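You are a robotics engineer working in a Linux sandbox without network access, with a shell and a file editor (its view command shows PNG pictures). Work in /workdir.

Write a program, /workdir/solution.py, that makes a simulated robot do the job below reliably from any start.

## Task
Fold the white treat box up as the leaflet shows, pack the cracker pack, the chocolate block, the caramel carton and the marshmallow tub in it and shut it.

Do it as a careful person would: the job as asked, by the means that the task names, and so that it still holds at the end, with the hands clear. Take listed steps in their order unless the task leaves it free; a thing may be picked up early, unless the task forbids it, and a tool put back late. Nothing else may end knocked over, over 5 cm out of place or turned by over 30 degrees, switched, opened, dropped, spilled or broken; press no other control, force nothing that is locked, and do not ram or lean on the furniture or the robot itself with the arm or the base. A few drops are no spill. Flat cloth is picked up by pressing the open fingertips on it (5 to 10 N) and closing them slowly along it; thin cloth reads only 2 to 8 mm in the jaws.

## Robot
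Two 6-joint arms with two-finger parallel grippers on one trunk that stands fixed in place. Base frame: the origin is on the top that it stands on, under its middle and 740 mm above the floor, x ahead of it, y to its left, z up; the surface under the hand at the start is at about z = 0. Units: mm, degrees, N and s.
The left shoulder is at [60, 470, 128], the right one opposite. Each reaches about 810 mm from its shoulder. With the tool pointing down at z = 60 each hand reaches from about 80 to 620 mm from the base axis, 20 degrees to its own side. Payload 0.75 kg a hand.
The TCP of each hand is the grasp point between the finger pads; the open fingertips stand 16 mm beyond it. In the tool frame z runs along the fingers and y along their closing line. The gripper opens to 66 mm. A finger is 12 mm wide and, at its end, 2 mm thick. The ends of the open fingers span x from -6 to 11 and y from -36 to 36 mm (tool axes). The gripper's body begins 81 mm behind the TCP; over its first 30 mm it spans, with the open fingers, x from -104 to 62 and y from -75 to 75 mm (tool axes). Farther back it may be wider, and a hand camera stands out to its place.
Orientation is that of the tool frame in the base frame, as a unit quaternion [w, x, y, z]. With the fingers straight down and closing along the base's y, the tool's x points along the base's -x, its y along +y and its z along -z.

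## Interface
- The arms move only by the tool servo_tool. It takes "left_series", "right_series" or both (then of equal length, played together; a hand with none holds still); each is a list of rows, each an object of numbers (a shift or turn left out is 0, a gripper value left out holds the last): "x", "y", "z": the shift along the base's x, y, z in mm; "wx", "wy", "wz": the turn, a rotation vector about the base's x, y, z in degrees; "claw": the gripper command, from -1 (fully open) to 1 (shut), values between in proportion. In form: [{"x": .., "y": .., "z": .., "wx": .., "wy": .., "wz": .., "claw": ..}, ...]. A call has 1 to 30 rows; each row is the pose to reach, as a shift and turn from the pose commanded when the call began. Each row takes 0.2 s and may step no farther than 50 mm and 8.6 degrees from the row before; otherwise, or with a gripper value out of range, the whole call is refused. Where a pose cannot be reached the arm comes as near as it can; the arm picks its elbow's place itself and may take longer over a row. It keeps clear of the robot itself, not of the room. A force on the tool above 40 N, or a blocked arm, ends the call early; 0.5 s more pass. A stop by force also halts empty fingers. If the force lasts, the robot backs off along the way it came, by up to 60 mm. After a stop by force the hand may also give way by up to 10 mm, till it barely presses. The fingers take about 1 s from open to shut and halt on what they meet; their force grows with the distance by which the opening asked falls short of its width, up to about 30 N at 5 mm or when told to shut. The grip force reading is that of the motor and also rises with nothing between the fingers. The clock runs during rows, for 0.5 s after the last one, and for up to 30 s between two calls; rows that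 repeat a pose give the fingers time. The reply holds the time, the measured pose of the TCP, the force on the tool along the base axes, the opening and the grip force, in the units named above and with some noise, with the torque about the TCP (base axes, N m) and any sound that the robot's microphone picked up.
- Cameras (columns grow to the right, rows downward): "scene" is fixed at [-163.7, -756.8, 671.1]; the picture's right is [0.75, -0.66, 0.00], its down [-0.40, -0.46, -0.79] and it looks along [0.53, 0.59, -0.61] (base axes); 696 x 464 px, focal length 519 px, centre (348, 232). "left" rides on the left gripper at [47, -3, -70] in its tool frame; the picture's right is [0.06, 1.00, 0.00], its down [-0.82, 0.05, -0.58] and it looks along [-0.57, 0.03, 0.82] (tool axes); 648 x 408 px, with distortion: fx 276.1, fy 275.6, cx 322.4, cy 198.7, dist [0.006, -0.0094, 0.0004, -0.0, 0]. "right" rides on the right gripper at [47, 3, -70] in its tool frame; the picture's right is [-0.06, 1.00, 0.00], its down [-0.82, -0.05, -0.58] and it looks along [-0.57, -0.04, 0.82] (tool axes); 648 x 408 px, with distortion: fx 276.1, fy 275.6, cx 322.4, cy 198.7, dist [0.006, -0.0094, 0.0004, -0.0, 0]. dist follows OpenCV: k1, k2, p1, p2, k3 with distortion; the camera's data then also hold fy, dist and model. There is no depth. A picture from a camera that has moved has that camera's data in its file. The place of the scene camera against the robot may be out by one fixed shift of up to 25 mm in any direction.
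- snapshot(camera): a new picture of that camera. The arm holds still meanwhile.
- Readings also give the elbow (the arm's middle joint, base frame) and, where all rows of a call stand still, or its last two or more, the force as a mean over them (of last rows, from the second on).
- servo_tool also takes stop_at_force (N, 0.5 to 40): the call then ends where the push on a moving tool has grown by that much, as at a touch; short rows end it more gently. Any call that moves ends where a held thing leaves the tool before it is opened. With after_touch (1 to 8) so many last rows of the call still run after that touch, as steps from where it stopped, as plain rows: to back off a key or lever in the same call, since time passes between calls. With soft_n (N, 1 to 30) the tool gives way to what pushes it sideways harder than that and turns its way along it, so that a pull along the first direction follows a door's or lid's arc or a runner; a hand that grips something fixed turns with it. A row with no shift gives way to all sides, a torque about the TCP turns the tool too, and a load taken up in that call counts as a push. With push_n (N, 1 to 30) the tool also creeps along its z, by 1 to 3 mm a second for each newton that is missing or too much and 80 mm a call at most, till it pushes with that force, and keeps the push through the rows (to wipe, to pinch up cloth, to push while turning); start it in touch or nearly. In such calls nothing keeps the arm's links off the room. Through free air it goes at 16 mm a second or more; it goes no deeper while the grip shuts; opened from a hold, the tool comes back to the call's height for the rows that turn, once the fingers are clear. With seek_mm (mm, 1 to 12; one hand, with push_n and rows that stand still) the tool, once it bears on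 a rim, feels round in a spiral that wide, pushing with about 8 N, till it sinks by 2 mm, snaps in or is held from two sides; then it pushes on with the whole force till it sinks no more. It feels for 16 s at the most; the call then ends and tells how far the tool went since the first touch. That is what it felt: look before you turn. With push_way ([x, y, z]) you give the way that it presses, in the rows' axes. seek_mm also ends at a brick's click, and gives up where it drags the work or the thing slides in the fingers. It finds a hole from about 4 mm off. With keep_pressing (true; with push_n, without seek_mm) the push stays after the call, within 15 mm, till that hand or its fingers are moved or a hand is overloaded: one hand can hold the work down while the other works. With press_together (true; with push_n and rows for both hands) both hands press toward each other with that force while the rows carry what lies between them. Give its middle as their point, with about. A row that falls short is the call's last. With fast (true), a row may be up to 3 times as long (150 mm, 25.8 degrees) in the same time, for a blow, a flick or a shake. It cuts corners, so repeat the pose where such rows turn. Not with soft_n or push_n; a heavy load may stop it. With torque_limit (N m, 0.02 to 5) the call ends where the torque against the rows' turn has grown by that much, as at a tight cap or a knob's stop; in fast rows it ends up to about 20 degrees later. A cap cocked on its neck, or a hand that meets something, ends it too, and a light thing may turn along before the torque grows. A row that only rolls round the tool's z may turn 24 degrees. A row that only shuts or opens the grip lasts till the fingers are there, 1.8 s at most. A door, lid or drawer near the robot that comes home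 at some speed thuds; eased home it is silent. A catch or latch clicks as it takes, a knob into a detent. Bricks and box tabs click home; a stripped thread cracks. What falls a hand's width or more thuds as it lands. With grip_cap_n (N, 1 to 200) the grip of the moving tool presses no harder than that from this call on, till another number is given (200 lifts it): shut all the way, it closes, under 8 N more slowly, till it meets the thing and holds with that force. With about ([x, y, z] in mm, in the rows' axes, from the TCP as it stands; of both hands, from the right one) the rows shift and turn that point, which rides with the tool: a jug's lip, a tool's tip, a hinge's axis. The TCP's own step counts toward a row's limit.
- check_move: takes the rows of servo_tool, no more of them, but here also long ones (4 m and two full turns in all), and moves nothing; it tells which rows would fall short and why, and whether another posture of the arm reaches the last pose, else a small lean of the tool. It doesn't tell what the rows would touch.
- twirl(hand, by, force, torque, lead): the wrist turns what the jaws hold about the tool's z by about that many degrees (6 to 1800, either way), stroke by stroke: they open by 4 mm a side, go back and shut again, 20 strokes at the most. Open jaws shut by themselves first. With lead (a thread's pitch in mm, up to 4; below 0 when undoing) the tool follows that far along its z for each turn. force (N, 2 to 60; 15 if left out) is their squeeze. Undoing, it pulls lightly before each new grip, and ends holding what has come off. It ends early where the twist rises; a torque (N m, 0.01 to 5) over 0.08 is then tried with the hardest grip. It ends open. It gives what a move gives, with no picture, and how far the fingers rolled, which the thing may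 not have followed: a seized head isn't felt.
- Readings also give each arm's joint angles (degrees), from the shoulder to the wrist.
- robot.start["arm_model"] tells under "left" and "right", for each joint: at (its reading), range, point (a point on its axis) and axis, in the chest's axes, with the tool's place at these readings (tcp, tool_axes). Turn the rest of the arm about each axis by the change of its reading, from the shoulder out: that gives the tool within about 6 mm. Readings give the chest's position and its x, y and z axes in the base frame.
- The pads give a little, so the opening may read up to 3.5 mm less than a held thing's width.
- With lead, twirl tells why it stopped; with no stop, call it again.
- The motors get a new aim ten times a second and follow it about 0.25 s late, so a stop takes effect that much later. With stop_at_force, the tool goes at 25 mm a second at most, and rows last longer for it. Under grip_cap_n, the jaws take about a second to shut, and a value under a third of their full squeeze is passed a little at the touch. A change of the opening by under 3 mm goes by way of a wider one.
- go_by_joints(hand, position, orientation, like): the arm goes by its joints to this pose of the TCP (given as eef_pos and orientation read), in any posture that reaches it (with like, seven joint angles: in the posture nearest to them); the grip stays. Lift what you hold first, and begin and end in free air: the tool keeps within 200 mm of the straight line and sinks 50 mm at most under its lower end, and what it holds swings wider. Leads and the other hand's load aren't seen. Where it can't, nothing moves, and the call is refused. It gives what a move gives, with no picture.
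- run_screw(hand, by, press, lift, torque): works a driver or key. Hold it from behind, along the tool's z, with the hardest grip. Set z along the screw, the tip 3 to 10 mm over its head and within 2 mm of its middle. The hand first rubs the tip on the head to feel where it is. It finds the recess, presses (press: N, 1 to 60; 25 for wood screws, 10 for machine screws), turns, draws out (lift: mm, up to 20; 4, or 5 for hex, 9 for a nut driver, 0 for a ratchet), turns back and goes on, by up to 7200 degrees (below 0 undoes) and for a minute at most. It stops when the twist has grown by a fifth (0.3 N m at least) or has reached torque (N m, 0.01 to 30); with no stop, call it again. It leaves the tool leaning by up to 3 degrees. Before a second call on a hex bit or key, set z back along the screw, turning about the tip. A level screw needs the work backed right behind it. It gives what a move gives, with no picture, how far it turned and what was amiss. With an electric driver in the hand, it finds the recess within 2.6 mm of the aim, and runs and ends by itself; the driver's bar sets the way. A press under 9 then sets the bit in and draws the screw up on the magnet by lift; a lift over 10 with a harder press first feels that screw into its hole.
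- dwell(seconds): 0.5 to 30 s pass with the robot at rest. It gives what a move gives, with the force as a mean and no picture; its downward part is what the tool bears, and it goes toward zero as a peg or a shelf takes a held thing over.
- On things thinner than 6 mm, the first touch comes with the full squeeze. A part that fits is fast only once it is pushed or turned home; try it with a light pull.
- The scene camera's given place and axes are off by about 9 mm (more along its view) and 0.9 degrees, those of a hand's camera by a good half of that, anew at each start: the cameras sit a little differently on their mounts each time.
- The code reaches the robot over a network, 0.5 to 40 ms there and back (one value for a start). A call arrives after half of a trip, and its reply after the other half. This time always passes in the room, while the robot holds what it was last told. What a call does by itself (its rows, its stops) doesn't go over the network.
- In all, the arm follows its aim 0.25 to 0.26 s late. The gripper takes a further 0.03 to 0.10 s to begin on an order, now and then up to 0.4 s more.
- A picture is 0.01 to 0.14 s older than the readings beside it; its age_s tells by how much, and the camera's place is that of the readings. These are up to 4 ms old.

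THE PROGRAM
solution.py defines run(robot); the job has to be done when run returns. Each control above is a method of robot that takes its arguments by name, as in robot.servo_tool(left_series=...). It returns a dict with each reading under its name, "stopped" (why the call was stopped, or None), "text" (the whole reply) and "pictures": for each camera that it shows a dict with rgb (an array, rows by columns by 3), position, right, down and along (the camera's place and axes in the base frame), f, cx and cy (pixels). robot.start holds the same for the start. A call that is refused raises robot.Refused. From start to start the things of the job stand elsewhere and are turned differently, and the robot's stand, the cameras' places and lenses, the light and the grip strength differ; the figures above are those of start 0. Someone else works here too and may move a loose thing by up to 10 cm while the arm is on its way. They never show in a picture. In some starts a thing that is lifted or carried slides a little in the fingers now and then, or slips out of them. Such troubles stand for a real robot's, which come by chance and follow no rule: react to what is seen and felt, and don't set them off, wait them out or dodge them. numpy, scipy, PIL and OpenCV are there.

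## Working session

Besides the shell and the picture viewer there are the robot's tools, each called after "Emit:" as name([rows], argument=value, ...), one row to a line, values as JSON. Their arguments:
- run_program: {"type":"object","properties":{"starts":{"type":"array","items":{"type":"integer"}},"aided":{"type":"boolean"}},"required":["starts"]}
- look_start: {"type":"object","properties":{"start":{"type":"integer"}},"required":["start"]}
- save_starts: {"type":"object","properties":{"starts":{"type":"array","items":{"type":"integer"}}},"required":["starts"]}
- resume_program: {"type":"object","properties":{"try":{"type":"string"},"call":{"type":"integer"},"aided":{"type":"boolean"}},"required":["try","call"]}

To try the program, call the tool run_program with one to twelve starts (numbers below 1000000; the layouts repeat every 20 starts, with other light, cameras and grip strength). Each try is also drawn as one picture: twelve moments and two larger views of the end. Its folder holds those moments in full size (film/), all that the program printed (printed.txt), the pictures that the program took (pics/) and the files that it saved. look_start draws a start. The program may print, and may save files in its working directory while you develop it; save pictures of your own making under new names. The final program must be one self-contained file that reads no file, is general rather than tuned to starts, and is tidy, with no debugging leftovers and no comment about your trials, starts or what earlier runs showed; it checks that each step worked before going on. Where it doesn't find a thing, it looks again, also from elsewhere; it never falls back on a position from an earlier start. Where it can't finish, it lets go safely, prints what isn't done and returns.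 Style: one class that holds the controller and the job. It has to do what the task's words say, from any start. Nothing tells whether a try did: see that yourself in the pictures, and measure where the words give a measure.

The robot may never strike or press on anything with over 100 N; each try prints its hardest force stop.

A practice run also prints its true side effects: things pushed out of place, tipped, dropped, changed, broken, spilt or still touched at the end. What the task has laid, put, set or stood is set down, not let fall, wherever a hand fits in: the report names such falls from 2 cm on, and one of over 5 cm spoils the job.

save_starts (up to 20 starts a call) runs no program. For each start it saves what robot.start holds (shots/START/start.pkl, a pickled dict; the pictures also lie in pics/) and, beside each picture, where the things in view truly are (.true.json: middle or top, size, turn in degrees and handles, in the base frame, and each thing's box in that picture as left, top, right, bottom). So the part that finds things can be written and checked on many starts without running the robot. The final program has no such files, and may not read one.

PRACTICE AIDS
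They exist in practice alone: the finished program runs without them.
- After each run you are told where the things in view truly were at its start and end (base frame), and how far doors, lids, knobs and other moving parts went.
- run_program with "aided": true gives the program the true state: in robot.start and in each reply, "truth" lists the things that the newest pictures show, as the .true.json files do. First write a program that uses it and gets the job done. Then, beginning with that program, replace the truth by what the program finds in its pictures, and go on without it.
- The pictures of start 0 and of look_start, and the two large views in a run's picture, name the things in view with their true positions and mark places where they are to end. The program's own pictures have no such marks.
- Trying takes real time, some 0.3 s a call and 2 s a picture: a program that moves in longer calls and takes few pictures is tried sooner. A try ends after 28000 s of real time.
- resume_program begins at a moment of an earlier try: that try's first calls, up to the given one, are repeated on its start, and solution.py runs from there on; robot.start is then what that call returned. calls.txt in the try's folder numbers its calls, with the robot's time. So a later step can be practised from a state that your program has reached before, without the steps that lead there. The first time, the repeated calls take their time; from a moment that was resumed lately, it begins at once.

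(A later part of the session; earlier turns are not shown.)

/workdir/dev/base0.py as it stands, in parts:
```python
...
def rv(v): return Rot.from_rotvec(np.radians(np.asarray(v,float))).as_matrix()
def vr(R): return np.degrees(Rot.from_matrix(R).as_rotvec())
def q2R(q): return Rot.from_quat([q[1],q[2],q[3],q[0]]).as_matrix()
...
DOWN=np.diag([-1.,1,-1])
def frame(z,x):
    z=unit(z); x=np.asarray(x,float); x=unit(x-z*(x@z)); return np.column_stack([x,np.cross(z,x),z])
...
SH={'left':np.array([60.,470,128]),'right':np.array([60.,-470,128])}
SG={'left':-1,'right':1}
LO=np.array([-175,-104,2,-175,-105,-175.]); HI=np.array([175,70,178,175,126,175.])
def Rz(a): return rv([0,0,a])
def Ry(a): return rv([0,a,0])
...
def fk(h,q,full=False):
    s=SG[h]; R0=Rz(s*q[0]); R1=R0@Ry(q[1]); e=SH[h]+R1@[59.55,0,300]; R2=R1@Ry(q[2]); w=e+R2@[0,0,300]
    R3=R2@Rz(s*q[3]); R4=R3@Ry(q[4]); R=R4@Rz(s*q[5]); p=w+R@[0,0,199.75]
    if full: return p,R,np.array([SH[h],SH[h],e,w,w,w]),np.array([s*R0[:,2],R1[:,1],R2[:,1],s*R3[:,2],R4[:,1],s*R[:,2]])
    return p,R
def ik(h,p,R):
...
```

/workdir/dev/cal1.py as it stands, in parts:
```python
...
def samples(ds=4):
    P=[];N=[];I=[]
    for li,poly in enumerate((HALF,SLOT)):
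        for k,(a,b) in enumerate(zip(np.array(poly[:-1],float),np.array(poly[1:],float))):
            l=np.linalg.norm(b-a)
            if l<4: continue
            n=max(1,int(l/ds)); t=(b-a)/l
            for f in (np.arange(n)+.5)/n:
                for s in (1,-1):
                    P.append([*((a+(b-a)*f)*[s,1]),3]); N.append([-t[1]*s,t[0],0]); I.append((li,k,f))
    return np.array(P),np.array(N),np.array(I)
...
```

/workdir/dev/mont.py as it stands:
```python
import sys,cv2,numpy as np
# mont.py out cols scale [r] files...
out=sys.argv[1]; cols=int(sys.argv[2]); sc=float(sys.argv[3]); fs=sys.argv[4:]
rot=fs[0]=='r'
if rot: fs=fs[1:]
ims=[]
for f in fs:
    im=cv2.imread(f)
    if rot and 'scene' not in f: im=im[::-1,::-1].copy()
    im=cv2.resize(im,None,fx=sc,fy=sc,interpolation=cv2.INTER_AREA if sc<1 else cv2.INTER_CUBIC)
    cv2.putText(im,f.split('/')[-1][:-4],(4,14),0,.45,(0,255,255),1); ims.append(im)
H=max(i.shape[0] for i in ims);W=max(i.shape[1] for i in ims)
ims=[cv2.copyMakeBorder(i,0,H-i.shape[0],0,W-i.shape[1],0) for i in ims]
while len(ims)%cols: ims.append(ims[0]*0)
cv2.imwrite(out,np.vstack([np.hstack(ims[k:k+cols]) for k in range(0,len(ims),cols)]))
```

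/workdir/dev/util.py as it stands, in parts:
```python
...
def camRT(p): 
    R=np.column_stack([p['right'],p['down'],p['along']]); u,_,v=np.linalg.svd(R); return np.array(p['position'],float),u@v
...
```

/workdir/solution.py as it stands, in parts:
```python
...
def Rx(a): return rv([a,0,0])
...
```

View /workdir/tmp/a.png

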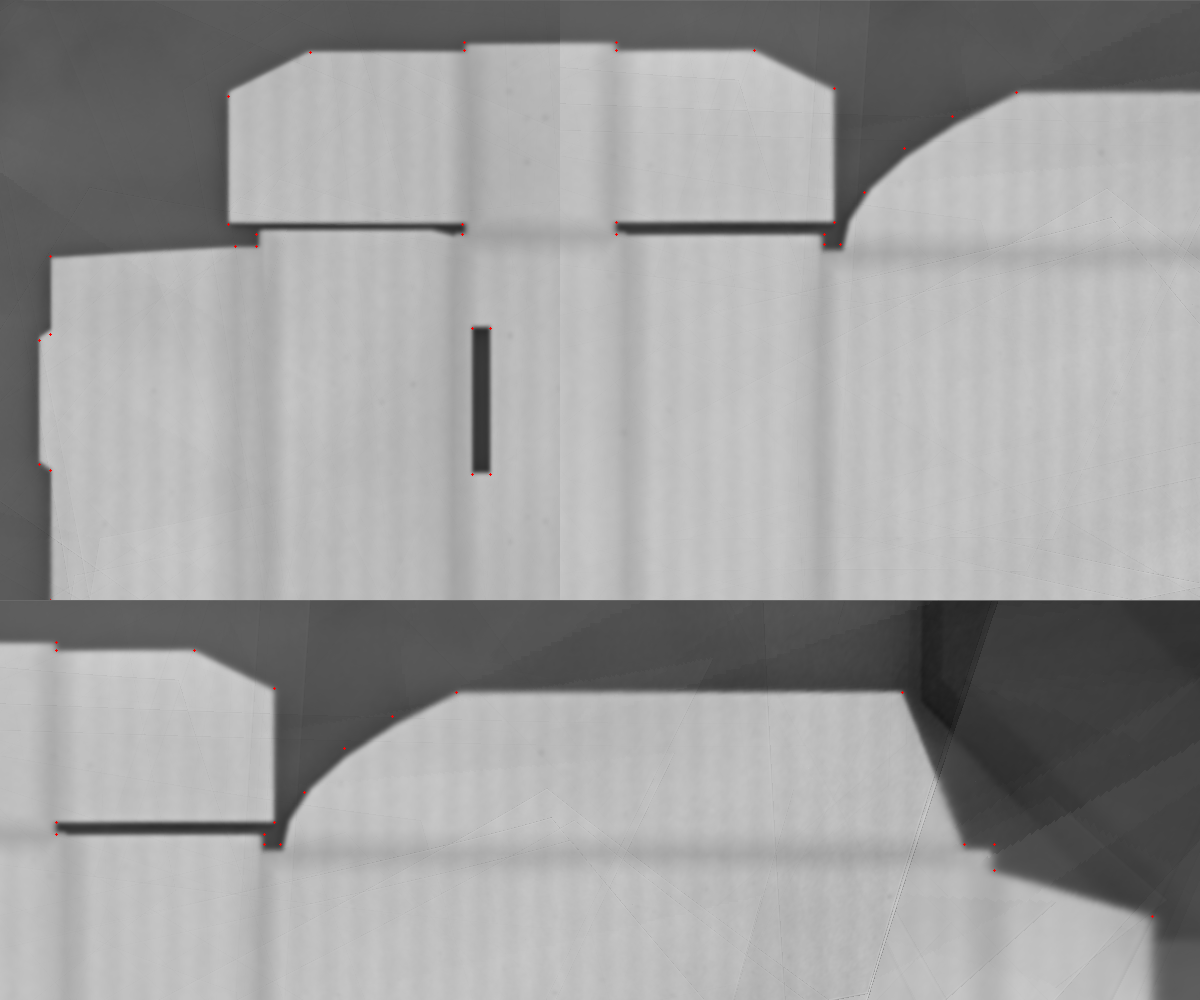

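```bash
cd /workdir/dev; python3 - <<'E'
import pickle
HALF=[(0,197.3),(32.5,197.3),(34.7,200.2),(65.3,200.2),(67.5,197.3),(85.7,197.3),(88.4,151.3),(88.4,145.2),(92.6,145.2),(92.6,101),(91.5,94),(94.4,94),(94.4,153),(127.4,153),(137.2,133),(137.3,94),(139.3,94),(139.3,-94),(137.3,-94),(137.3,-128.5),(127.6,-148.5),(94.4,-148.5),(94.4,-94),(91.4,-94),(91.4,-145.6),(87.7,-145.6),(87.7,-151),(94,-152),(102,-156.5),(111,-166.5),(119,-178.5),(127,-194),(127,-305.7),(87.7,-321.5),(87.7,-328.3),(82.5,-328.3),(71,-368.2),(0,-368.2)]
SLOT=[(32,92),(32,87.5),(68.2,87.5),(68.2,92),(32,92)]
pickle.dump((HALF,SLOT),open('outline.pkl','wb'))
E
sed -i 's/^SLOT=.*/SLOT=0/; s/for li,poly in enumerate((HALF,SLOT))/for li,poly in enumerate((HALF,SLOT[::-1]))/' cal1.py; python3 cal1.py >/dev/null
cat > cal3.py <<'E'
from cal1 import *
D=pickle.load(open('cal.pkl','rb'))
def grav(h,q):
    p,R,P,A=fk(h,q,True); pts=[(P[1]+P[2])/2,(P[2]+P[3])/2,P[3]+R[:,2]*80]; ms=[.8,.74,.9]; out=np.zeros(6)
    for j in range(6):
        for k,first in enumerate((1,3,5)):
            if j<=first: out[j]+=A[j]@np.cross(pts[k]-P[j],[0,0,-9.81e-3*ms[k]])
    return out
for mode in (0,1,2):
 print('mode',mode)
 for st in (10,30,11):
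  for h in ('right','left'):
    S=[d for d in D if d['st']==st and d['h']==h and d['o']['n']>150]
    for d in S:
        m=d['m']; p=np.array(m[h+'_eef_pos']); R=q2R(m[h+'_orientation']); d['q']=np.delete(m[h+'_joint angles'],2); c0,R0=camRT(d['p']); d['mt']=(R.T@(c0-p),R.T@R0); d['g']=grav(h,d['q'])
        d['e']=(ik(h,*m['aim'][h])-d['q']+180)%360-180
    mc=np.mean([d['mt'][0] for d in S],0); mR=Rot.from_matrix([d['mt'][1] for d in S]).mean().as_matrix()
    def pred(x,d):
        dq=x[:6].copy()
        if mode>0: dq[[1,2,3,4]]+=x[12:16]*d['g'][[1,2,3,4]]
        if mode>1: dq+=x[16:22]*np.clip(d['e']+d['g']*[0,.1,.1,0,0,0],-.3,.3)/.3
        p0,R0=fk(h,d['q']); p,R=fk(h,d['q']+dq); c0,C0=camRT(d['p']); T=R@R0.T
        c=p+T@(c0-p0)+R@x[6:9]; C=T@C0@rv(x[9:12]); Rb=d['Rb']@Rz(x[24]); return (c-d['t']-[x[22],x[23],0])@Rb,Rb.T@C
    def f(x):
        r=[]
        for d in S:
            c,C=pred(x,d); r.append(np.linalg.cholesky(d['o']['H']).T@np.r_[c-d['c'],vr(d['R'].T@C)]/np.sqrt(d['o']['n']))
        return np.r_[np.concatenate(r),x/30,x[22:]]
    r=least_squares(f,np.zeros(25),loss='soft_l1',f_scale=.3); x=r.x
    e=[]
    for d in S:
        c,C=pred(x,d); tip=mR.T@([0,0,16]-mc); e.append(c+C@tip-d['c']-d['R']@tip)
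    print(st,h[0],len(S),'px',np.median(np.linalg.norm(r.fun[:-28].reshape(-1,6),axis=1)).round(2),'tip',np.median(np.abs(e),0),'dq',x[:6],'mt',x[6:9].round(1),x[9:12].round(1),x[12:16] if mode else '',x[16:22] if mode>1 else '')
E
python3 cal3.py
```

```text
mode 0
10 r 15 px 0.18 tip [0.44 0.3  0.52] dq [-0.7  -0.52  0.66  1.74 -0.53 -2.55] mt [-4.6 -4.4 -2.4] [ 0.2  1.1 -1.2]  
10 l 23 px 0.28 tip [0.21 0.79 0.29] dq [-0.53  0.   -0.17  0.72  0.76  0.98] mt [ 0.2  0.8 -4.3] [0.2 0.  0. ]  
30 r 21 px 0.35 tip [0.76 0.49 0.66] dq [-0.69 -0.59  0.78  1.77 -0.59 -1.71] mt [ 3.8 -2.7  3.1] [-0.   1.6 -1.8]  
30 l 23 px 0.32 tip [0.3  0.67 0.28] dq [-0.55  0.08 -0.19  0.77  0.75  1.3 ] mt [ 4.4 -2.1  0.1] [ 0.6 -0.5 -0.4]  
11 r 23 px 0.21 tip [0.55 0.67 0.22] dq [-0.21  0.09 -0.09 -0.75  0.8   0.53] mt [-2.3  2.9 -1.3] [ 0.5 -1.1  0.8]  
11 l 25 px 0.39 tip [0.92 0.62 0.59] dq [-0.13  0.    0.64  2.45 -2.75  0.08] mt [-0.6 -1.5 -7.6] [-0.1  0.8 -0.4]  
mode 1
10 r 15 px 0.17 tip [0.54 0.32 0.57] dq [-0.65 -0.61  0.08  1.69 -0.55 -2.68] mt [-4.4 -4.2 -2.4] [ 0.2  0.9 -1. ] [ 0.01  0.17  0.05 -0.21] 
10 l 23 px 0.29 tip [0.3  0.85 0.21] dq [-0.48  0.43 -0.76  0.64  0.79  0.5 ] mt [ 0.2  0.6 -5.1] [ 0.1  0.2 -0.4] [-0.03  0.11 -0.3  -0.12] 
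30 r 21 px 0.28 tip [0.77 0.74 0.47] dq [-0.67 -0.79  0.14  1.74 -0.64 -2.57] mt [ 4.  -2.   3.1] [-0.   1.1 -1.1] [ 0.02  0.21  0.06 -0.17] 
30 l 23 px 0.29 tip [0.41 0.8  0.19] dq [-0.52  0.59 -0.71  0.75  0.82  0.74] mt [ 4.4 -2.4 -0.6] [ 0.5 -0.2 -0.9] [-0.04  0.08 -0.1  -0.24] 
11 r 23 px 0.16 tip [0.45 0.82 0.26] dq [-0.19  0.74 -0.82 -0.71  0.89  1.23] mt [-2.3  2.3 -1.7] [ 0.5 -0.7  0.2] [-0.06  0.1  -0.27 -0.2 ] 
11 l 25 px 0.39 tip [1.43 0.68 0.8 ] dq [-0.3  -0.94  0.73  2.53 -2.79  1.35] mt [-0.2 -0.5 -8. ] [-0.2  0.   0.6] [ 0.06  0.18 -0.   -0.58] 
mode 2
10 r 15 px 0.14 tip [0.55 0.43 0.53] dq [-0.66 -0.55 -0.13  1.69 -0.61 -3.17] mt [-4.2 -4.  -2.8] [ 0.2  0.7 -0.6] [ 0.01  0.23 -0.06 -0.35] [ 0.05 -0.02 -0.01  0.01  0.01  0.01]
10 l 23 px 0.29 tip [0.31 0.89 0.17] dq [-0.48  0.43 -0.9   0.64  0.79  0.5 ] mt [ 0.1  0.6 -5.1] [ 0.2  0.2 -0.4] [-0.03  0.15 -0.28 -0.12] [-0.01  0.    0.   -0.    0.01 -0.01]
30 r 21 px 0.3 tip [0.76 0.6  0.61] dq [-0.68 -0.73  0.09  1.74 -0.67 -2.1 ] mt [ 4.1 -2.5  2.8] [-0.   1.4 -1.5] [ 0.01  0.23 -0.02 -0.18] [ 0.04  0.04  0.03  0.01  0.02 -0.04]
30 l 23 px 0.31 tip [0.38 0.87 0.21] dq [-0.54  0.58 -0.81  0.79  0.88  0.89] mt [ 3.9 -2.6 -0.3] [ 0.5 -0.3 -0.8] [-0.04  0.11  0.07 -0.15] [-0.03 -0.   -0.01  0.07  0.03 -0.07]
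11 r 23 px 0.17 tip [0.35 0.67 0.25] dq [-0.2   0.81 -0.8  -0.7   0.9   1.11] mt [-2.2  2.3 -1.8] [ 0.5 -0.8  0.3] [-0.06  0.09 -0.3  -0.23] [ 0.02 -0.01 -0.01  0.    0.01  0.01]
11 l 25 px 0.36 tip [1.19 0.66 0.75] dq [-0.32 -1.    0.69  2.52 -2.79  0.84] mt [-0.2 -1.  -7.5] [-0.2  0.3  0.2] [ 0.06  0.21  0.21 -0.47] [ 0.03 -0.01 -0.    0.06  0.05  0.01]
```

```bash
cd /workdir/dev; cat > cal4.py <<'E'
from util import *
exec(open('cal3.py').read().split("for mode")[0].split("'rb'))")[1])
E=[];G=[];T=[];M=[];Q=[]
for st in (10,30,11):
    L=[l for l in pickle.load(open(f'../runs/003_start{st}/log.pkl','rb')) if l['tag']=='move']
    for h in ('left','right'):
      e=[];g=[];t=[];mv=[];qq=[]
      for a,m in zip(L,L[1:]):
        if np.allclose(a['aim'][h][0],m['aim'][h][0]): continue
        q=np.delete(m[h+'_joint angles'],2); q0=np.delete(a[h+'_joint angles'],2); d=(ik(h,*m['aim'][h])-q+180)%360-180
        if abs(d).max()>5: print('bad',st,h,d,q); continue
        p,R,P,A=fk(h,q,True); J=np.c_[np.cross(A,p-P)/1000,A]
        e.append(d); g.append(grav(h,q)); t.append(J@np.r_[m[h+'_force'],m[h+'_torque']]); mv.append(np.sign(q-q0)*(abs(q-q0)>2)); qq.append(q)
      e,g,t,mv=map(np.array,(e,g,t,mv))
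      print(st,h,len(e))
      for j in range(6):
        k=mv[:,j]!=0; X=np.c_[np.ones(len(e)),g[:,j],mv[:,j]][k]; w=np.linalg.lstsq(X,e[k,j],rcond=1e-3)[0]; w2=np.linalg.lstsq(X,t[k,j],rcond=1e-3)[0]
        X3=np.c_[np.ones(len(e)),g[:,j],t[:,j]]; w3=np.linalg.lstsq(X3,e[:,j],rcond=1e-3)[0]
        if st!=30: print('  j',j,'e~(1,g,dir)',w,np.std(X@w-e[k,j]).round(2),' tau~',w2,np.std(X@w2-t[k,j]).round(2),' e~(1,g,tau)',w3,np.std(X3@w3-e[:,j]).round(2),'g',g[:,j].min().round(1),g[:,j].max().round(1))
E
python3 cal4.py
```

```text
10 left 27
  j 0 e~(1,g,dir) [-0.06  0.    0.04] 0.27  tau~ [-0.07  0.    0.27] 0.85  e~(1,g,tau) [-0.04  0.    0.07] 0.27 g 0.0 0.0
  j 1 e~(1,g,dir) [ 1.92 -0.34  0.96] 0.37  tau~ [ 1.54 -0.07  0.6 ] 0.63  e~(1,g,tau) [-0.93 -0.    0.45] 0.69 g 3.3 8.6
  j 2 e~(1,g,dir) [-10.48   2.65   0.3 ] 0.58  tau~ [12.92 -3.38 -3.04] 2.25  e~(1,g,tau) [-8.72  2.18 -0.11] 0.48 g 3.5 3.9
  j 3 e~(1,g,dir) [-0.17 -1.67  0.05] 0.79  tau~ [ 0.03  0.3  -0.03] 0.15  e~(1,g,tau) [-0.24 -2.39  1.14] 0.78 g -0.3 0.1
  j 4 e~(1,g,dir) [ 0.36 -3.02 -0.04] 0.49  tau~ [ 0.66 -3.3   1.15] 2.23  e~(1,g,tau) [ 0.31 -2.63  0.04] 0.47 g -0.2 0.4
  j 5 e~(1,g,dir) [-0.11 -0.    0.07] 0.74  tau~ [-0.01  0.   -0.01] 0.06  e~(1,g,tau) [-0.13 -0.   -2.1 ] 0.72 g -0.0 0.0
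bad 10 right [  0.71 -20.93  24.97   4.84 -25.05 -89.69] [  68.5   14.7   85.1  -17.3   86.  -173. ]
bad 10 right [  6.79  16.07 -31.74  -1.79  18.42 122.2 ] [  68.8   14.6   85.1  -17.7   86.  -173. ]
bad 10 right [ 15.2    8.02 -13.71  -5.82   0.79 142.21] [  42.8  -20.3  138.4   31.1   46.8 -141.2]
bad 10 right [ 22.26  15.94 -21.85 -30.82   5.84  81.55] [  46.9  -12.1  130.    19.6   52.2 -172.7]
bad 10 right [ -9.77  14.32 -17.33  24.76  -5.16  23.55] [ 83.6 -18.4 119.1 -18.9  66.6  47. ]
bad 10 right [ -3.63   9.79 -13.9   26.    -7.46  22.97] [ 63.3  -3.2 119.3 -19.4  51.2  59.2]
bad 10 right [ 13.    25.24 -45.09 -11.52  27.71  61.37] [  47.2   14.7   99.6   23.6   78.9 -127.7]
bad 10 right [  6.03  -5.28  -0.81  -1.   -16.04  28.12] [  31.4    0.5  116.4   34.3   68.8 -173.1]
bad 10 right [ 11.18   3.78  -8.57 -21.11  -2.4   43.26] [  56.8  -19.9  126.7   11.9   62.1 -113.3]
bad 10 right [ -1.75  15.88 -24.59   0.58  23.96  24.06] [ 39.8 -12.  126.1  33.7  45.   17.2]
bad 10 right [ -9.47  12.03 -22.38  19.14  15.99   5.37] [ 72.   -1.7 106.2  -7.7  59.1  86.8]
bad 10 right [ -7.38  11.05 -24.01  24.07  21.39  -4.73] [ 67.6 -10.4 133.3 -26.8  33.3  69.4]
bad 10 right [  7.32   5.44 -19.1  -22.58   8.45  44.42] [ 57.3   8.4 116.   35.3  55.4 -95.4]
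bad 10 right [-10.15   9.66 -21.44  14.51  13.92   8.75] [ 86.4   8.9 102.3 -15.6  77.   90.2]
bad 10 right [  5.3    9.8  -28.43 -13.23  13.46  25.09] [ 58.9  41.2  67.4  19.6 104.3 -92.1]
bad 10 right [  8.51   4.59 -18.65 -15.52   6.15  36.96] [ 42.5  10.3 105.1  32.   78.5 -94.1]
bad 10 right [ 11.52   9.89 -20.65 -32.34   8.9   58.9 ] [ 47.2 -27.2 149.5  47.6  39.4 -79.9]
bad 10 right [  7.06  19.64 -22.93  -2.5   18.89  29.46] [ 23.2 -34.8 123.    2.5  76.2   0.8]
10 right 9
  j 0 e~(1,g,dir) [0.39 0.   0.11] 0.36  tau~ [-0.04  0.    0.09] 0.48  e~(1,g,tau) [0.43 0.   0.02] 0.37 g 0.0 0.0
  j 1 e~(1,g,dir) [ 0.17 -0.11  0.52] 0.46  tau~ [-2.33  0.45 -0.04] 0.55  e~(1,g,tau) [ 0.33 -0.14  0.43] 0.57 g 2.6 7.8
  j 2 e~(1,g,dir) [ 1.7  -0.49  0.49] 0.45  tau~ [-2.99  0.82 -2.86] 2.14  e~(1,g,tau) [ 1.18 -0.35 -0.14] 0.42 g 3.4 3.9
  j 3 e~(1,g,dir) [-0.49 -1.21  0.12] 0.65  tau~ [ 0.09 -0.68 -0.1 ] 0.16  e~(1,g,tau) [-0.63 -1.92  1.21] 0.58 g -0.2 0.1
  j 4 e~(1,g,dir) [-0.35 -0.31  0.3 ] 0.55  tau~ [ 0.42 -5.01  1.36] 1.51  e~(1,g,tau) [-0.39 -0.09  0.14] 0.53 g -0.1 0.3
  j 5 e~(1,g,dir) [ 0.26  0.   -0.34] 0.58  tau~ [-0.03  0.   -0.03] 0.05  e~(1,g,tau) [ 0.4   0.   -0.31] 0.65 g -0.0 0.0
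30 left 27
bad 30 right [  0.71 -21.03  25.27   4.94 -25.25 -89.69] [  68.5   14.8   84.8  -17.4   86.2 -173. ]
bad 30 right [  6.69  15.87 -31.54  -1.69  18.22 122.2 ] [  68.9   14.8   84.9  -17.8   86.2 -173. ]
bad 30 right [ 14.9    7.82 -13.41  -5.72   0.79 141.81] [  43.1  -20.1  138.1   31.    46.8 -140.8]
bad 30 right [ 22.06  15.64 -21.35 -30.32   5.54  81.55] [  47.1  -11.8  129.5   19.1   52.5 -172.7]
bad 30 right [ -9.97  14.32 -17.13  25.06  -5.16  23.45] [ 83.8 -18.4 118.9 -19.2  66.6  47.1]
bad 30 right [ -3.13   9.49 -13.8   25.7   -7.36  23.67] [ 62.8  -2.9 119.2 -19.1  51.1  58.5]
bad 30 right [ 13.1   25.44 -45.19 -11.62  27.71  61.27] [  47.1   14.5   99.7   23.7   78.9 -127.6]
bad 30 right [  6.03  -5.08  -0.91  -1.4  -15.94  28.12] [  31.4    0.3  116.5   34.7   68.7 -173.1]
bad 30 right [ 11.38   3.88  -8.37 -21.31  -2.5   43.86] [  56.6  -20.   126.5   12.1   62.2 -113.9]
bad 30 right [ -2.05  15.58 -24.39   0.88  23.86  23.66] [ 40.1 -11.7 125.9  33.4  45.1  17.6]
bad 30 right [ -9.77  11.63 -21.48  19.14  15.19   5.57] [ 72.3  -1.3 105.3  -7.7  59.9  86.6]
bad 30 right [ -8.08  10.55 -23.31  24.57  20.69  -5.73] [ 68.3  -9.9 132.6 -27.3  34.   70.4]
bad 30 right [  7.22   5.44 -18.9  -22.28   8.55  44.32] [ 57.4   8.4 115.8  35.   55.3 -95.3]
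bad 30 right [-10.15   9.46 -21.04  14.61  13.62   9.05] [ 86.4   9.1 101.9 -15.7  77.3  89.9]
bad 30 right [  5.3    9.5  -27.83 -13.33  13.06  25.19] [ 58.9  41.5  66.8  19.7 104.7 -92.2]
bad 30 right [  8.41   4.49 -18.55 -15.52   6.15  37.26] [ 42.6  10.4 105.   32.   78.5 -94.4]
bad 30 right [ 11.82  10.39 -20.25 -31.54   8.1   58.9 ] [ 46.9 -27.7 149.1  46.8  40.2 -79.9]
bad 30 right [  6.46  19.34 -22.43  -2.1   18.59  29.06] [ 23.8 -34.5 122.5   2.1  76.5   1.2]
30 right 9
11 left 27
  j 0 e~(1,g,dir) [0.15 0.   0.03] 0.27  tau~ [-0.21  0.   -0.05] 0.67  e~(1,g,tau) [0.16 0.   0.12] 0.25 g 0.0 0.0
  j 1 e~(1,g,dir) [-0.35 -0.02  0.5 ] 0.63  tau~ [-0.44  0.18 -0.05] 0.87  e~(1,g,tau) [-2.    0.2   0.03] 0.75 g 3.3 8.9
  j 2 e~(1,g,dir) [ 0.23 -0.18  0.27] 0.94  tau~ [-2.62  0.78 -2.29] 2.42  e~(1,g,tau) [ 0.08 -0.14 -0.13] 0.83 g 3.6 4.0
  j 3 e~(1,g,dir) [-0.54 -0.96  0.31] 0.92  tau~ [-0.02  0.05 -0.09] 0.21  e~(1,g,tau) [-0.52 -2.12  1.26] 0.92 g -0.3 0.3
  j 4 e~(1,g,dir) [ 0.23 -2.92  0.08] 0.72  tau~ [ 0.64 -1.5   0.88] 2.26  e~(1,g,tau) [ 0.3  -3.21  0.03] 0.72 g -0.0 0.4
  j 5 e~(1,g,dir) [ 0.63  0.   -0.27] 0.97  tau~ [-0.    0.   -0.02] 0.05  e~(1,g,tau) [ 0.63 -0.    7.86] 0.9 g -0.0 0.0
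bad 11 right [ 0.36  0.15  1.88 -8.82 -3.12  9.18] [ 64.9 -11.7 130.  -39.   24.2 -59.3]
bad 11 right [  7.52  15.38 -14.4  -12.66  22.26  91.95] [ 64.4   6.8  95.1 -12.8  58.8 175.5]
bad 11 right [ -14.89   -3.33   10.67   13.37   -3.68 -123.08] [ 64.4   6.8  95.1 -12.6  58.9 175.4]
bad 11 right [  -5.44   -4.81   13.43   -7.87   -4.68 -107.8 ] [60.8 20.4 80.9 21.2 71.3 47.7]
bad 11 right [  -5.75   -5.79   13.73   -4.36   -1.82 -101.61] [ 77.1  15.   91.  -22.3  49.1 104.1]
bad 11 right [  -6.39  -10.5    24.43    1.41   -6.98 -102.74] [ 81.7  32.4  47.2 -21.4  96.  123.9]
bad 11 right [-12.75 -16.26  34.91  13.66 -16.08 -85.12] [ 80.3  34.   47.2 -16.3 106.3 175.5]
bad 11 right [-10.4   -3.47   8.22 -11.02   6.61 -81.23] [ 54.6 -10.  117.1  31.7  45.6  43.4]
bad 11 right [ -1.71 -25.57  52.06 -14.05 -32.66 -72.99] [ 69.8  33.4  37.2 -10.9 114.8 -12.3]
bad 11 right [ -8.28  -3.94   9.88  -5.01   5.79 -79.49] [ 67.1  -3.  120.6  -6.4  21.9  80.8]
bad 11 right [ -9.29  -2.92  12.3    2.27   5.83 -87.71] [ 64.7  23.3  66.7   2.5  71.5 106.4]
bad 11 right [ -4.42  -8.69  23.81 -11.25  -3.44 -86.59] [ 60.7  32.6  44.6  14.1 102.5  65.8]
bad 11 right [-22.84  -0.86   9.67   7.2    3.89 -98.94] [ 53.1 -14.3  90.4  -7.2  91.2 129.2]
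11 right 14
  j 0 e~(1,g,dir) [ 0.4   0.   -0.01] 0.22  tau~ [ 0.03  0.   -0.03] 0.83  e~(1,g,tau) [ 0.36  0.   -0.07] 0.26 g 0.0 0.0
  j 1 e~(1,g,dir) [ 1.82 -0.42  0.69] 0.58  tau~ [-0.84  0.21  0.03] 0.45  e~(1,g,tau) [ 0.76 -0.26  0.39] 0.8 g 3.2 7.8
  j 2 e~(1,g,dir) [17.76 -4.36  0.25] 0.86  tau~ [21.02 -5.81 -2.5 ] 1.74  e~(1,g,tau) [19.19 -4.76 -0.08] 0.86 g 3.5 3.9
  j 3 e~(1,g,dir) [-0.82 -2.17 -0.16] 0.68  tau~ [ 0.1   0.34 -0.02] 0.22  e~(1,g,tau) [-0.72 -1.25 -0.37] 0.73 g -0.3 0.3
  j 4 e~(1,g,dir) [-2.55  2.03 -0.02] 1.26  tau~ [ 0.21 -4.45  1.37] 1.54  e~(1,g,tau) [-2.61  1.4  -0.01] 1.27 g -0.2 0.4
  j 5 e~(1,g,dir) [ 0.66  0.   -0.36] 0.79  tau~ [-0.01  0.   -0.  ] 0.04  e~(1,g,tau) [ 0.69  0.   -7.46] 0.8 g -0.0 0.0
```

```bash
cd /workdir/dev; cat > cal5.py <<'E'
from util import *
from scipy.optimize import least_squares
exec(open('cal3.py').read().split("for mode")[0].split("'rb'))")[1])
for st in (10,30,11):
    L=[l for l in pickle.load(open(f'../runs/003_start{st}/log.pkl','rb')) if l['tag'] in('move','start')]
    h='left'; S=[]
    for a,m in zip(L[1:],L[2:]):
        if np.allclose(a['aim'][h][0],m['aim'][h][0]): continue
        q=ik(h,np.array(m[h+'_eef_pos']),q2R(m[h+'_orientation'])); (p0,R0),(p1,R1)=a['aim'][h],m['aim'][h]
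        v=(ik(h,p1,R1)-ik(h,p1+(p0-p1)*.1,rv(vr(R0@R1.T)*.1)@R1))*10
        S.append((q,m['aim'][h],grav(h,q),np.sign(v)*(abs(v)>4)))
    def E(x): return np.array([ik(h,p+x[:3],R@rv(x[3:6]))-q for q,(p,R),g,d in S])
    G=np.array([s[2] for s in S]); Dn=np.array([s[3] for s in S])
    f=lambda x:np.r_[((E(x)-G*x[6:12]-Dn*x[12:18])*(.1+abs(Dn))).ravel(),x*.01]
    r=least_squares(f,np.zeros(18),loss='soft_l1',f_scale=.1); print(st,r.x[:6],'g',r.x[6:12],'fr',r.x[12:],'res',np.median(abs(r.fun[:-18].reshape(-1,6)),0), vr(q2R(L[0][h+'_orientation']).T@DOWN),L[0][h+'_eef_pos'])
    if st==10: print(np.c_[E(r.x),Dn,G[:,1:5]][:16])
E
python3 cal5.py
```

```text
10 [-0.37  0.1   4.12 -0.04 -0.77  0.06] g [ 0.   -0.16 -0.11 -0.45 -0.19 -0.  ] fr [0.1  0.84 0.37 0.15 0.26 0.27] res [0.06 0.09 0.13 0.07 0.16 0.07] [ 0.11 -0.57  0.  ] [344.4, 468.3, 311.6]
[[-0.11 -0.27 -0.78  0.49  0.1  -0.25  1.    1.   -1.    1.    1.   -1.    8.38  3.77 -0.13  0.05]
 [-0.09 -0.11 -1.27 -0.14  0.36 -0.05 -0.    1.   -1.   -1.    1.   -0.    8.53  3.59 -0.05 -0.13]
 [ 0.05 -1.91 -0.46  0.24  0.39 -0.27 -1.    0.   -0.    1.    1.   -1.    8.43  3.56 -0.23 -0.16]
 [ 0.17 -1.51 -0.26 -0.39 -0.08  0.39  1.   -1.    1.   -1.   -1.    1.    5.61  3.88 -0.08  0.36]
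 [ 0.02 -0.66 -0.31  0.02 -0.07 -0.35  1.    1.   -1.   -1.    1.   -1.    8.58  3.84 -0.08  0.13]
 [-0.23 -2.29  0.01  0.31 -0.27 -0.09 -1.   -1.    1.    1.   -1.    1.    8.57  3.82 -0.22  0.09]
 [-0.08 -2.18 -0.18 -0.04 -0.07  0.24  1.   -1.    1.   -1.   -1.    1.    8.07  3.85 -0.17  0.24]
 [ 0.15 -2.15 -0.02 -0.22 -0.32 -0.26  1.   -1.    1.   -1.   -1.   -1.    7.72  3.81  0.06  0.07]
 [ 0.21 -1.77 -0.2  -0.49 -0.03  0.64  1.   -1.    1.   -1.   -1.    1.    6.45  3.78  0.07  0.27]
 [ 0.09 -0.35 -0.76 -0.14 -0.38  0.27  0.    1.   -0.   -1.   -1.    1.    6.83  3.84  0.03  0.41]
 [-0.15 -1.63 -0.15  0.24  0.29 -0.33 -1.    0.    1.    1.    1.   -1.    6.17  3.5  -0.29  0.07]
 [-0.09 -0.49 -0.58  0.01 -0.14 -0.29  1.    1.   -1.   -1.    1.   -1.    8.18  3.84 -0.25  0.1 ]
 [-0.13 -0.6  -0.45 -0.    0.05 -0.28 -0.    1.   -1.   -0.    1.   -1.    8.49  3.71 -0.24  0.05]
 [ 0.06 -2.14 -0.14 -0.15 -0.36  0.04  1.   -0.    1.   -0.   -1.   -1.    8.08  3.77 -0.16  0.16]
 [-0.05 -0.53 -1.   -0.05  0.27 -0.3  -1.    0.   -1.   -1.    0.   -1.    8.51  3.86 -0.01  0.13]
 [ 0.23 -1.67  0.08 -0.23 -0.54  0.38  1.   -1.    1.   -0.   -1.    1.    5.65  3.67 -0.05  0.34]]
30 [-0.5   0.35  4.23  0.23 -0.92 -0.06] g [ 0.   -0.14 -0.1  -0.46 -0.52  0.  ] fr [0.02 0.77 0.37 0.14 0.31 0.25] res [0.04 0.09 0.13 0.08 0.1  0.11] [ 0.34 -0.69  0.  ] [370.5, 403.1, 313.7]
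11 [-0.09  0.36  4.76  0.49 -0.68  0.02] g [-0.   -0.13 -0.15 -0.59  0.15 -0.  ] fr [0.04 0.79 0.45 0.14 0.3  0.23] res [0.05 0.1  0.17 0.13 0.09 0.15] [ 0.34 -0.57 -0.11] [306.9, 283.6, 294.8]
```

```bash
cd /workdir/dev; cat > base1.py <<'E'
def grav(h,q):
    p,R,P,A=fk(h,q,True); pts=[(P[1]+P[2])/2,(P[2]+P[3])/2,P[3]+R[:,2]*80]; ms=[.8,.74,.9]; out=np.zeros(6)
    for j in range(1,5):
        for k,first in enumerate((1,3,5)):
            if j<=first: out[j]+=A[j]@np.cross(pts[k]-P[j],[0,0,-9.81e-3*ms[k]])
    return out
SAG=np.array([0,-.145,-.12,-.5,-.25,0]); FRIC=np.array([.05,.75,.38,.14,.28,.25])
TIP=np.array([0,0,16.]); A=lambda *a:np.array(a,float)
PARTS=['left side','right side','left front ear','right front ear','front wall','wall top','inner wall','left back ear','right back ear','back wall','lid','left lid wing','right lid wing','lid flap']
SHORT='LS RS LFE RFE FW WT IW LBE RBE BW LID LW RW FL'.split()
class C:
    """poses are of the fingertip (16 mm beyond the TCP), true frame"""
    def __init__(s,robot,state=None):
        s.r=robot; s.last=robot.start; s.log=[]; s.out=open('out.txt','w'); s.n=0
        s.dq={'right':A(-.69,-.55,.7,1.75,-.55,-2.5),'left':A(-.54,.04,-.18,.75,.75,1.1)}
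        s.aim={};s.want={};s.dir={};s.claw={}; s.th={}
        for h in SH:
            q=s.q(h); s.aim[h]=(fk(h,q+SAG*grav(h,q)*.7)[0],DOWN); s.want[h]=s.tip(h); s.dir[h]=np.zeros(6); s.claw[h]=66
        if state: s.aim,s.want,s.dir,s.claw,s.n,s.th=pickle.loads(bytes.fromhex(state))
        s.keep('start',robot.start)
    def say(s,*a): print(*a,file=s.out,flush=True)
    def keep(s,tag,r):
        d={k:v for k,v in r.items()}; d['tag']=tag
        if tag!='start': s.n+=1
        for t in r.get('truth',[]): s.th[t['name']]=t
        d['n']=s.n; d['state']=pickle.dumps((s.aim,s.want,s.dir,s.claw,s.n,s.th)); s.log.append(d)
        if 'left_eef_pos' in r: s.last=r
    def save(s): pickle.dump(s.log,open('log.pkl','wb'))
    def q(s,h): return ik(h,np.array(s.last[h+'_eef_pos']),q2R(s.last[h+'_orientation']))
    def tip(s,h):
        p,R=fk(h,s.q(h)+s.dq[h]); return p+R@TIP,R
    def box(s):
        b=s.th['white treat box']; return A(*b['centre'][:2],0),Rz(b['yaw']+180)
    def tell(s,r):
        th={t['name']:t for t in r.get('truth',[])}; b=th.get('white treat box')
        return ('box %s %s t%s '%(b['centre'],b['yaw'],b['tilt']) if b else '').replace('.0','')+' '.join('%s=%.0f'%(k,th['white treat box '+n]['now']) for k,n in zip(SHORT,PARTS) if 'white treat box '+n in th)
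    def go(s,step=35,turn=7,hold=0,**kw):
        """left/right: list of (p,R[,width]) or single"""
        G={h:kw.pop(h) for h in SH if h in kw}; G={h:(g if isinstance(g,list) else [g]) for h,g in G.items()}
        path={h:[] for h in G}; cur={h:(*s.want[h],s.claw[h]) for h in G}
        for k in range(max(map(len,G.values()))):
            nxt={}
            for h in G:
                g=G[h][min(k,len(G[h])-1)]; g=(*g,None)[:3]; nxt[h]=tuple(c if v is None else v for v,c in zip(g,cur[h]))
            n=max(max(1,int(np.ceil(np.linalg.norm(nxt[h][0]-cur[h][0])/step)),int(np.ceil(np.linalg.norm(vr(nxt[h][1]@cur[h][1].T))/turn)),int(np.ceil(abs(nxt[h][2]-cur[h][2])/14))) for h in G)
            for h in G:
                (p0,R0,w0),(p1,R1,w1)=cur[h],nxt[h]
                for f in np.arange(1,n+1)/n: path[h].append((p0+(p1-p0)*f,rv(vr(R1@R0.T)*f)@R0,w0+(w1-w0)*f))
            cur=nxt
        cmd={}
        for h in G:
            path[h]+=[path[h][-1]]*hold; p,R=s.want[h]; q0=ik(h,p-R@TIP,R); cmd[h]=[]
            for p,R,w in path[h]:
                q=ik(h,p-R@TIP,R)
                if q is None or (q<LO+3).any() or (q>HI-3).any(): raise Exception(('unreachable',h,p,q))
                s.dir[h]=np.clip(s.dir[h]+(q-q0)/.15,-1,1); q0=q; q=q-s.dq[h]
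                cmd[h].append((*fk(h,q+SAG*grav(h,q)+FRIC*s.dir[h]),w))
        N=len(cmd[h])
        for k in range(0,N,30):
            args={}
            for h in G:
                args[h+'_series']=[dict(zip(('x','y','z','wx','wy','wz','claw'),map(float,[*(p-s.aim[h][0]),*vr(R@s.aim[h][1].T),np.clip(1-w/33,-1,1)]))) for p,R,w in cmd[h][k:k+30]]
            r=s.r.servo_tool(**args,**kw); j=min(N,k+30)-1
            for h in G: s.aim[h]=cmd[h][j][:2]; s.want[h]=path[h][j][:2]; s.claw[h]=path[h][j][2]
            s.keep('move',r); t,Rb=s.box(); msg='%d'%s.n
            for h in G:
                p,R=s.tip(h); msg+=' %s %s off %s F%s w%.0f'%(h[0].upper(),((p-t)@Rb).round(1),((p-s.want[h][0])@Rb).round(1),np.round(r[h+'_force']).astype(int),r[h+'_grip_width'])
            s.say(' '.join(msg.split()),'|',s.tell(r),r['stopped'] or '')
            if r['stopped']:
                for h in G: s.want[h]=s.tip(h); q=s.q(h); s.aim[h]=fk(h,q+SAG*grav(h,q)); s.dir[h]*=0
                break
        return r
    def snap(s,c):
        r=s.r.snapshot(camera=c); s.keep('snap',r); s.say(s.n,'snap',c,s.tell(r)); return r
E
cat > e3.py <<'E'
def run(robot):
    b=C(robot)
    try:
        t,Rb=b.box()
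        b.go(left=(A(300,330,260),DOWN),right=(A(300,-330,260),DOWN))
        for h in ('right','left'):
            R=Rz(SG[h]*90)@Ry(25 if h=='right' else 0)@DOWN
            b.go(**{h:[(t+[0,20,150],R),(t+[0,20,25],R)]},hold=2)
            for w in (66,44,22,0): b.go(**{h:(None,None,w)},hold=4); b.snap(h)
            b.go(**{h:[(t+[0,20,150],R,66),(A(300,-330*SG[h],260),DOWN)]})
        RL=Rz(-90)@DOWN
        d=A(0,1,-.35)
        for x in ([0,0,-1],[1,0,0]):
            R=frame(d,x)
            b.go(right=(A(230,0,70),R,66),left=(A(230,10,290),RL),hold=2); b.snap('left')
            b.go(left=(A(230,20,150),RL),hold=2); b.snap('left')
            b.go(right=(None,None,0),hold=4); b.snap('left')
            b.go(left=(A(230,10,290),RL))
    finally: b.save()
E
cat > mk.sh <<'E'
#!/bin/bash
cd /workdir/dev; cat base0.py base1.py "$@" > ../solution.py
E
chmod +x mk.sh; ./mk.sh e3.py
```

```text
(no output)
```

Emit:
run_program(starts=[10], aided=true)

```text
start 10: the program crashed; ended at 35 s after 21 calls; force stops 0; side effects: none; picture: runs/004_start10/film.png
truly, at the start (base frame, mm): white treat box middle [231.0, -58.0, 2.0], turned 179.0 degrees; cracker pack middle [262.0, 212.0, 15.0], turned -36.0 degrees; white treat box inside top [231.0, -59.0, 3.0], turned 179.0 degrees; chocolate block middle [365.0, 211.0, 10.0], turned -32.0 degrees; caramel carton middle [356.0, 350.0, 15.0], turned -102.0 degrees; marshmallow tub middle [55.0, 145.0, 18.0], turned 95.0 degrees; white treat box lid flap middle [228.0, -405.0, 2.0], turned to 0.0 degrees (shut 90.0, open 0.0); white treat box left lid wing middle [335.0, -298.0, 2.0], turned to 0.0 degrees (shut 90.0, open 0.0); coconut collar middle [350.0, 440.0, 15.0], turned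 -90.0 degrees; top shoot middle [460.0, 477.0, 29.0], turned -90.0 degrees; large trunk ring middle [375.0, 545.0, 8.0], turned -90.0 degrees; white treat box lid middle [229.0, -294.0, 2.0], turned to 0.0 degrees (shut 90.0, open 0.0); small coconut middle [460.0, 529.0, 21.0], turned -90.0 degrees; medium trunk ring middle [290.0, 545.0, 8.0], turned -90.0 degrees; palm crown middle [230.0, 440.0, 13.0], turned -90.0 degrees; small coconut middle [460.0, 581.0, 21.0], turned -90.0 degrees
truly, at the end (base frame, mm): white treat box middle [231.0, -58.0, 2.0], turned 179.0 degrees; cracker pack middle [262.0, 212.0, 15.0], turned -36.0 degrees; white treat box inside top [231.0, -59.0, 3.0], turned 179.0 degrees; chocolate block middle [365.0, 211.0, 10.0], turned -32.0 degrees; caramel carton middle [356.0, 350.0, 15.0], turned -102.0 degrees; marshmallow tub middle [55.0, 145.0, 18.0], turned 95.0 degrees; white treat box left lid wing middle [335.0, -298.0, 2.0], turned to 0.0 degrees (shut 90.0, open 0.0); white treat box lid middle [229.0, -294.0, 2.0], turned to 0.0 degrees (shut 90.0, open 0.0); coconut collar middle [350.0, 440.0, 15.0], turned -90.0 degrees; white treat box lid flap middle [228.0, -405.0, 2.0], turned to 0.0 degrees (shut 90.0, open 0.0); palm crown middle [230.0, 440.0, 13.0], turned -90.0 degrees; white treat box left back ear middle [345.0, -179.0, 2.0], turned to 0.0 degrees (shut 90.0, open 0.0); white treat box back wall middle [230.0, -178.0, 2.0], turned to -0.0 degrees (shut 90.0, open 0.0); white treat box right lid wing middle [123.0, -296.0, 2.0], turned to 0.0 degrees (shut 90.0, open 0.0); medium trunk ring middle [290.0, 545.0, 8.0], turned -90.0 degrees; small trunk ring middle [210.0, 545.0, 8.0], turned -90.0 degrees
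truly, parts that move: white treat box lid flap turns from 90 (shut) to 0 (open) degrees: 0 at the start, 0 to 0 on the way, 0 at the end; white treat box left lid wing turns from 90 (shut) to 0 (open) degrees: 0 at the start, 0 to 0 on the way, 0 at the end; white treat box lid turns from 90 (shut) to 0 (open) degrees: 0 at the start, 0 to 0 on the way, 0 at the end; white treat box left back ear turns from 90 (shut) to 0 (open) degrees: 0 at the start, 0 to 0 on the way, 0 at the end; white treat box back wall turns from 90 (shut) to 0 (open) degrees: -0 at the start, -0 to -0 on the way, -0 at the end; white treat box right lid wing turns from 90 (shut) to 0 (open) degrees: 0 at the start, 0 to 0 on the way, 0 at the end; white treat box front wall turns from 90 (shut) to 0 (open) degrees: -0 at the start, -0 to -0 on the way, -0 at the end; white treat box right side turns from 90 (shut) to 0 (open) degrees: 0 at the start, 0 to 0 on the way, 0 at the end
Traceback (most recent call last):
  File "solution.py", line 152, in run
    b.go(right=(A(230,0,70),R,66),left=(A(230,10,290),RL),hold=2); b.snap('left')
    ~~~~^^^^^^^^^^^^^^^^^^^^^^^^^^^^^^^^^^^^^^^^^^^^^^^^^^^^^^^^^
  File "solution.py", line 118, in go
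    if q is None or (q<LO+3).any() or (q>HI-3).any(): raise Exception(('unreachable',h,p,q))
                                                      ^^^^^^^^^^^^^^^^^^^^^^^^^^^^^^^^^^^^^^
Exception: ('unreachable', 'left', array([234.375,  30.   , 288.125]), array([ 68.38123951,  36.37421975,  19.19031074,  -0.        ,
       124.43546951, -15.99376049]))
```

```bash
cd /workdir; d=$(ls -d runs/* | tail -1); cut -d'|' -f1 $d/out.txt | grep -v snap; python3 dev/mont.py tmp/a.png 3 .66 $(ls $d/pics/*.png | tail -6)
```

```text
1 L [ 62.1 388.1 259.4] off [-0.1 -1. -0.6] F[0 0 5] w66 R [ 72.8 -272.7 260.4] off [-0.9 -2. 0.4] F[ 1 1 -6] w66 
2 R [-0.3 20.7 27.1] off [0.1 0.7 2.1] F[1 2 4] w66 
3 R [-0.3 20.4 26.8] off [0.1 0.4 1.8] F[0 1 3] w66 
5 R [-0.6 20.1 25.3] off [-0.2 0.1 0.3] F[2 5 2] w44 
7 R [-0.6 20. 25. ] off [-0.2 -0. -0. ] F[-3 -8 0] w22 
9 R [-0.6 20. 24.8] off [-0.2 -0. -0.2] F[-2 -8 2] w0 
11 R [ 74.5 -269.5 261.4] off [0.8 1.2 1.4] F[8 4 6] w66 
12 L [-1.3 19.7 25.5] off [-0.9 -0.3 0.5] F[ 1 -2 4] w66 
13 L [-1.3 19.9 25.1] off [-1. -0.1 0.1] F[ 0 -1 4] w66 
15 L [-1.9 20.7 21.2] off [-1.5 0.7 -3.8] F[ 2 -5 2] w44 
17 L [-1.9 20.8 20.9] off [-1.5 0.8 -4.1] F[-1 -1 2] w22 
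19 L [-1.9 20.9 20.7] off [-1.5 0.9 -4.3] F[0 1 1] w0 
21 L [ 62.9 390.6 259.7] off [ 0.7 1.5 -0.3] F[ 8 -4 2] w66 
```

View /workdir/tmp/a.png

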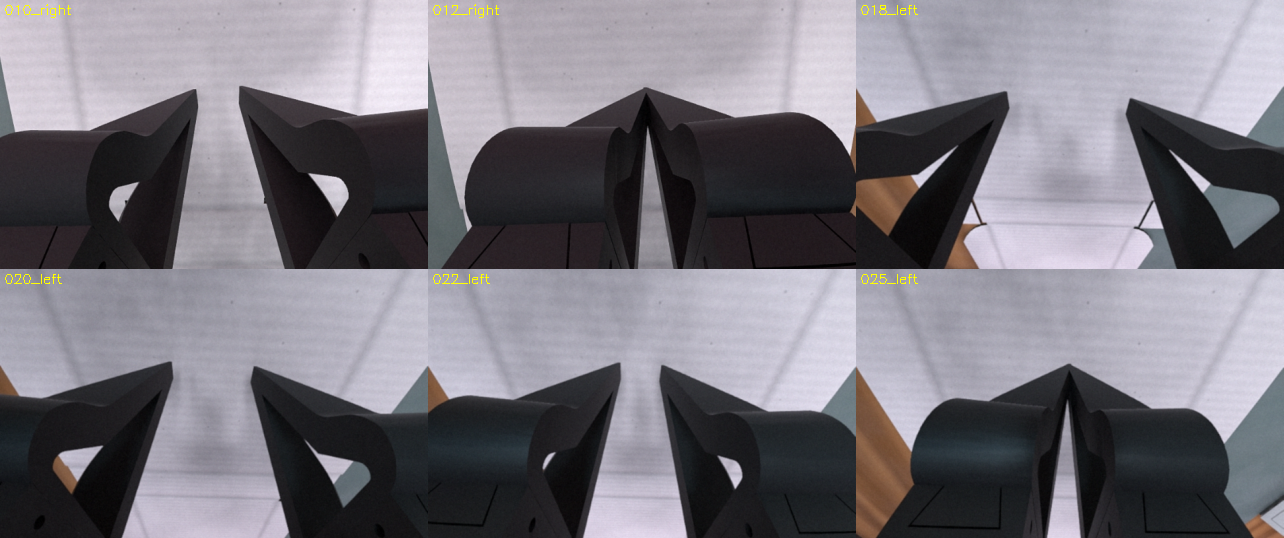

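```bash
cd /workdir/dev; cat > e3.py <<'E'
def run(robot):
    b=C(robot)
    try:
        b.go(left=(A(300,330,260),DOWN),right=(A(300,-330,260),DOWN))
        RL=Rz(-90)@DOWN
        d=A(0,1,-.35)
        for x in ([0,0,-1],[1,0,0]):
            R=frame(d,x)
            b.go(right=(A(230,30,60),R,66),left=(A(230,0,300),Rx(-20)@RL),hold=2); b.snap('left')
            b.go(left=(A(230,0,150),RL),hold=2); b.snap('left')
            b.go(left=(A(230,-40,220),Rx(-10)@RL),hold=2); b.snap('left')
            b.go(left=(A(230,0,300),Rx(-20)@RL))
    finally: b.save()
E
cat > dry.py <<'E'
# kinematic dry run of solution.py: catches unreachable poses and refused rows
import sys,pickle,json,glob,numpy as np,os
sys.path.insert(0,'/workdir'); os.chdir('/workdir/tmp')
import solution as S
from scipy.spatial.transform import Rotation as Rot
class R:
    Refused=Exception
    def __init__(s,st):
        s.start=pickle.load(open(f'/workdir/shots/{st}/start.pkl','rb')); s.start['truth']=sum([json.load(open(f))['things'] for f in glob.glob(f'/workdir/shots/{st}/pics/*.true.json')],[])
        if len(sys.argv)>2: s.start=[l for l in pickle.load(open(glob.glob(f'/workdir/runs/{sys.argv[2]}*/log.pkl')[0],'rb')) if l['n']<=int(sys.argv[3]) and 'left_eef_pos' in l][-1]
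    def servo_tool(s,**k):
        for h in ('left','right'):
            rows=k.get(h+'_series',[]); a=np.array([[0]*6]+[[r[c] for c in ('x','y','z','wx','wy','wz')] for r in rows])
            for u,v in zip(a,a[1:]): assert np.linalg.norm(u[:3]-v[:3])<50 and np.linalg.norm(S.vr(S.rv(u[3:])@S.rv(v[3:]).T))<8.6,(u,v)
        return s.start
    def snapshot(s,camera): return s.start
    def dwell(s,seconds): return s.start
S.run(R(int(sys.argv[1]))); print('dry ok')
E
./mk.sh e3.py; python3 dry.py 10 2>&1 | tail -3
```

```text
                                                      ^^^^^^^^^^^^^^^^^^^^^^^^^^^^^^^^^^^^^^
Exception: ('unreachable', 'right', array([230.,  30.,  60.]), array([  60.16048145,   23.36037694,  122.57546171,  136.40204835,
         42.92462241, -176.61271145]))
```

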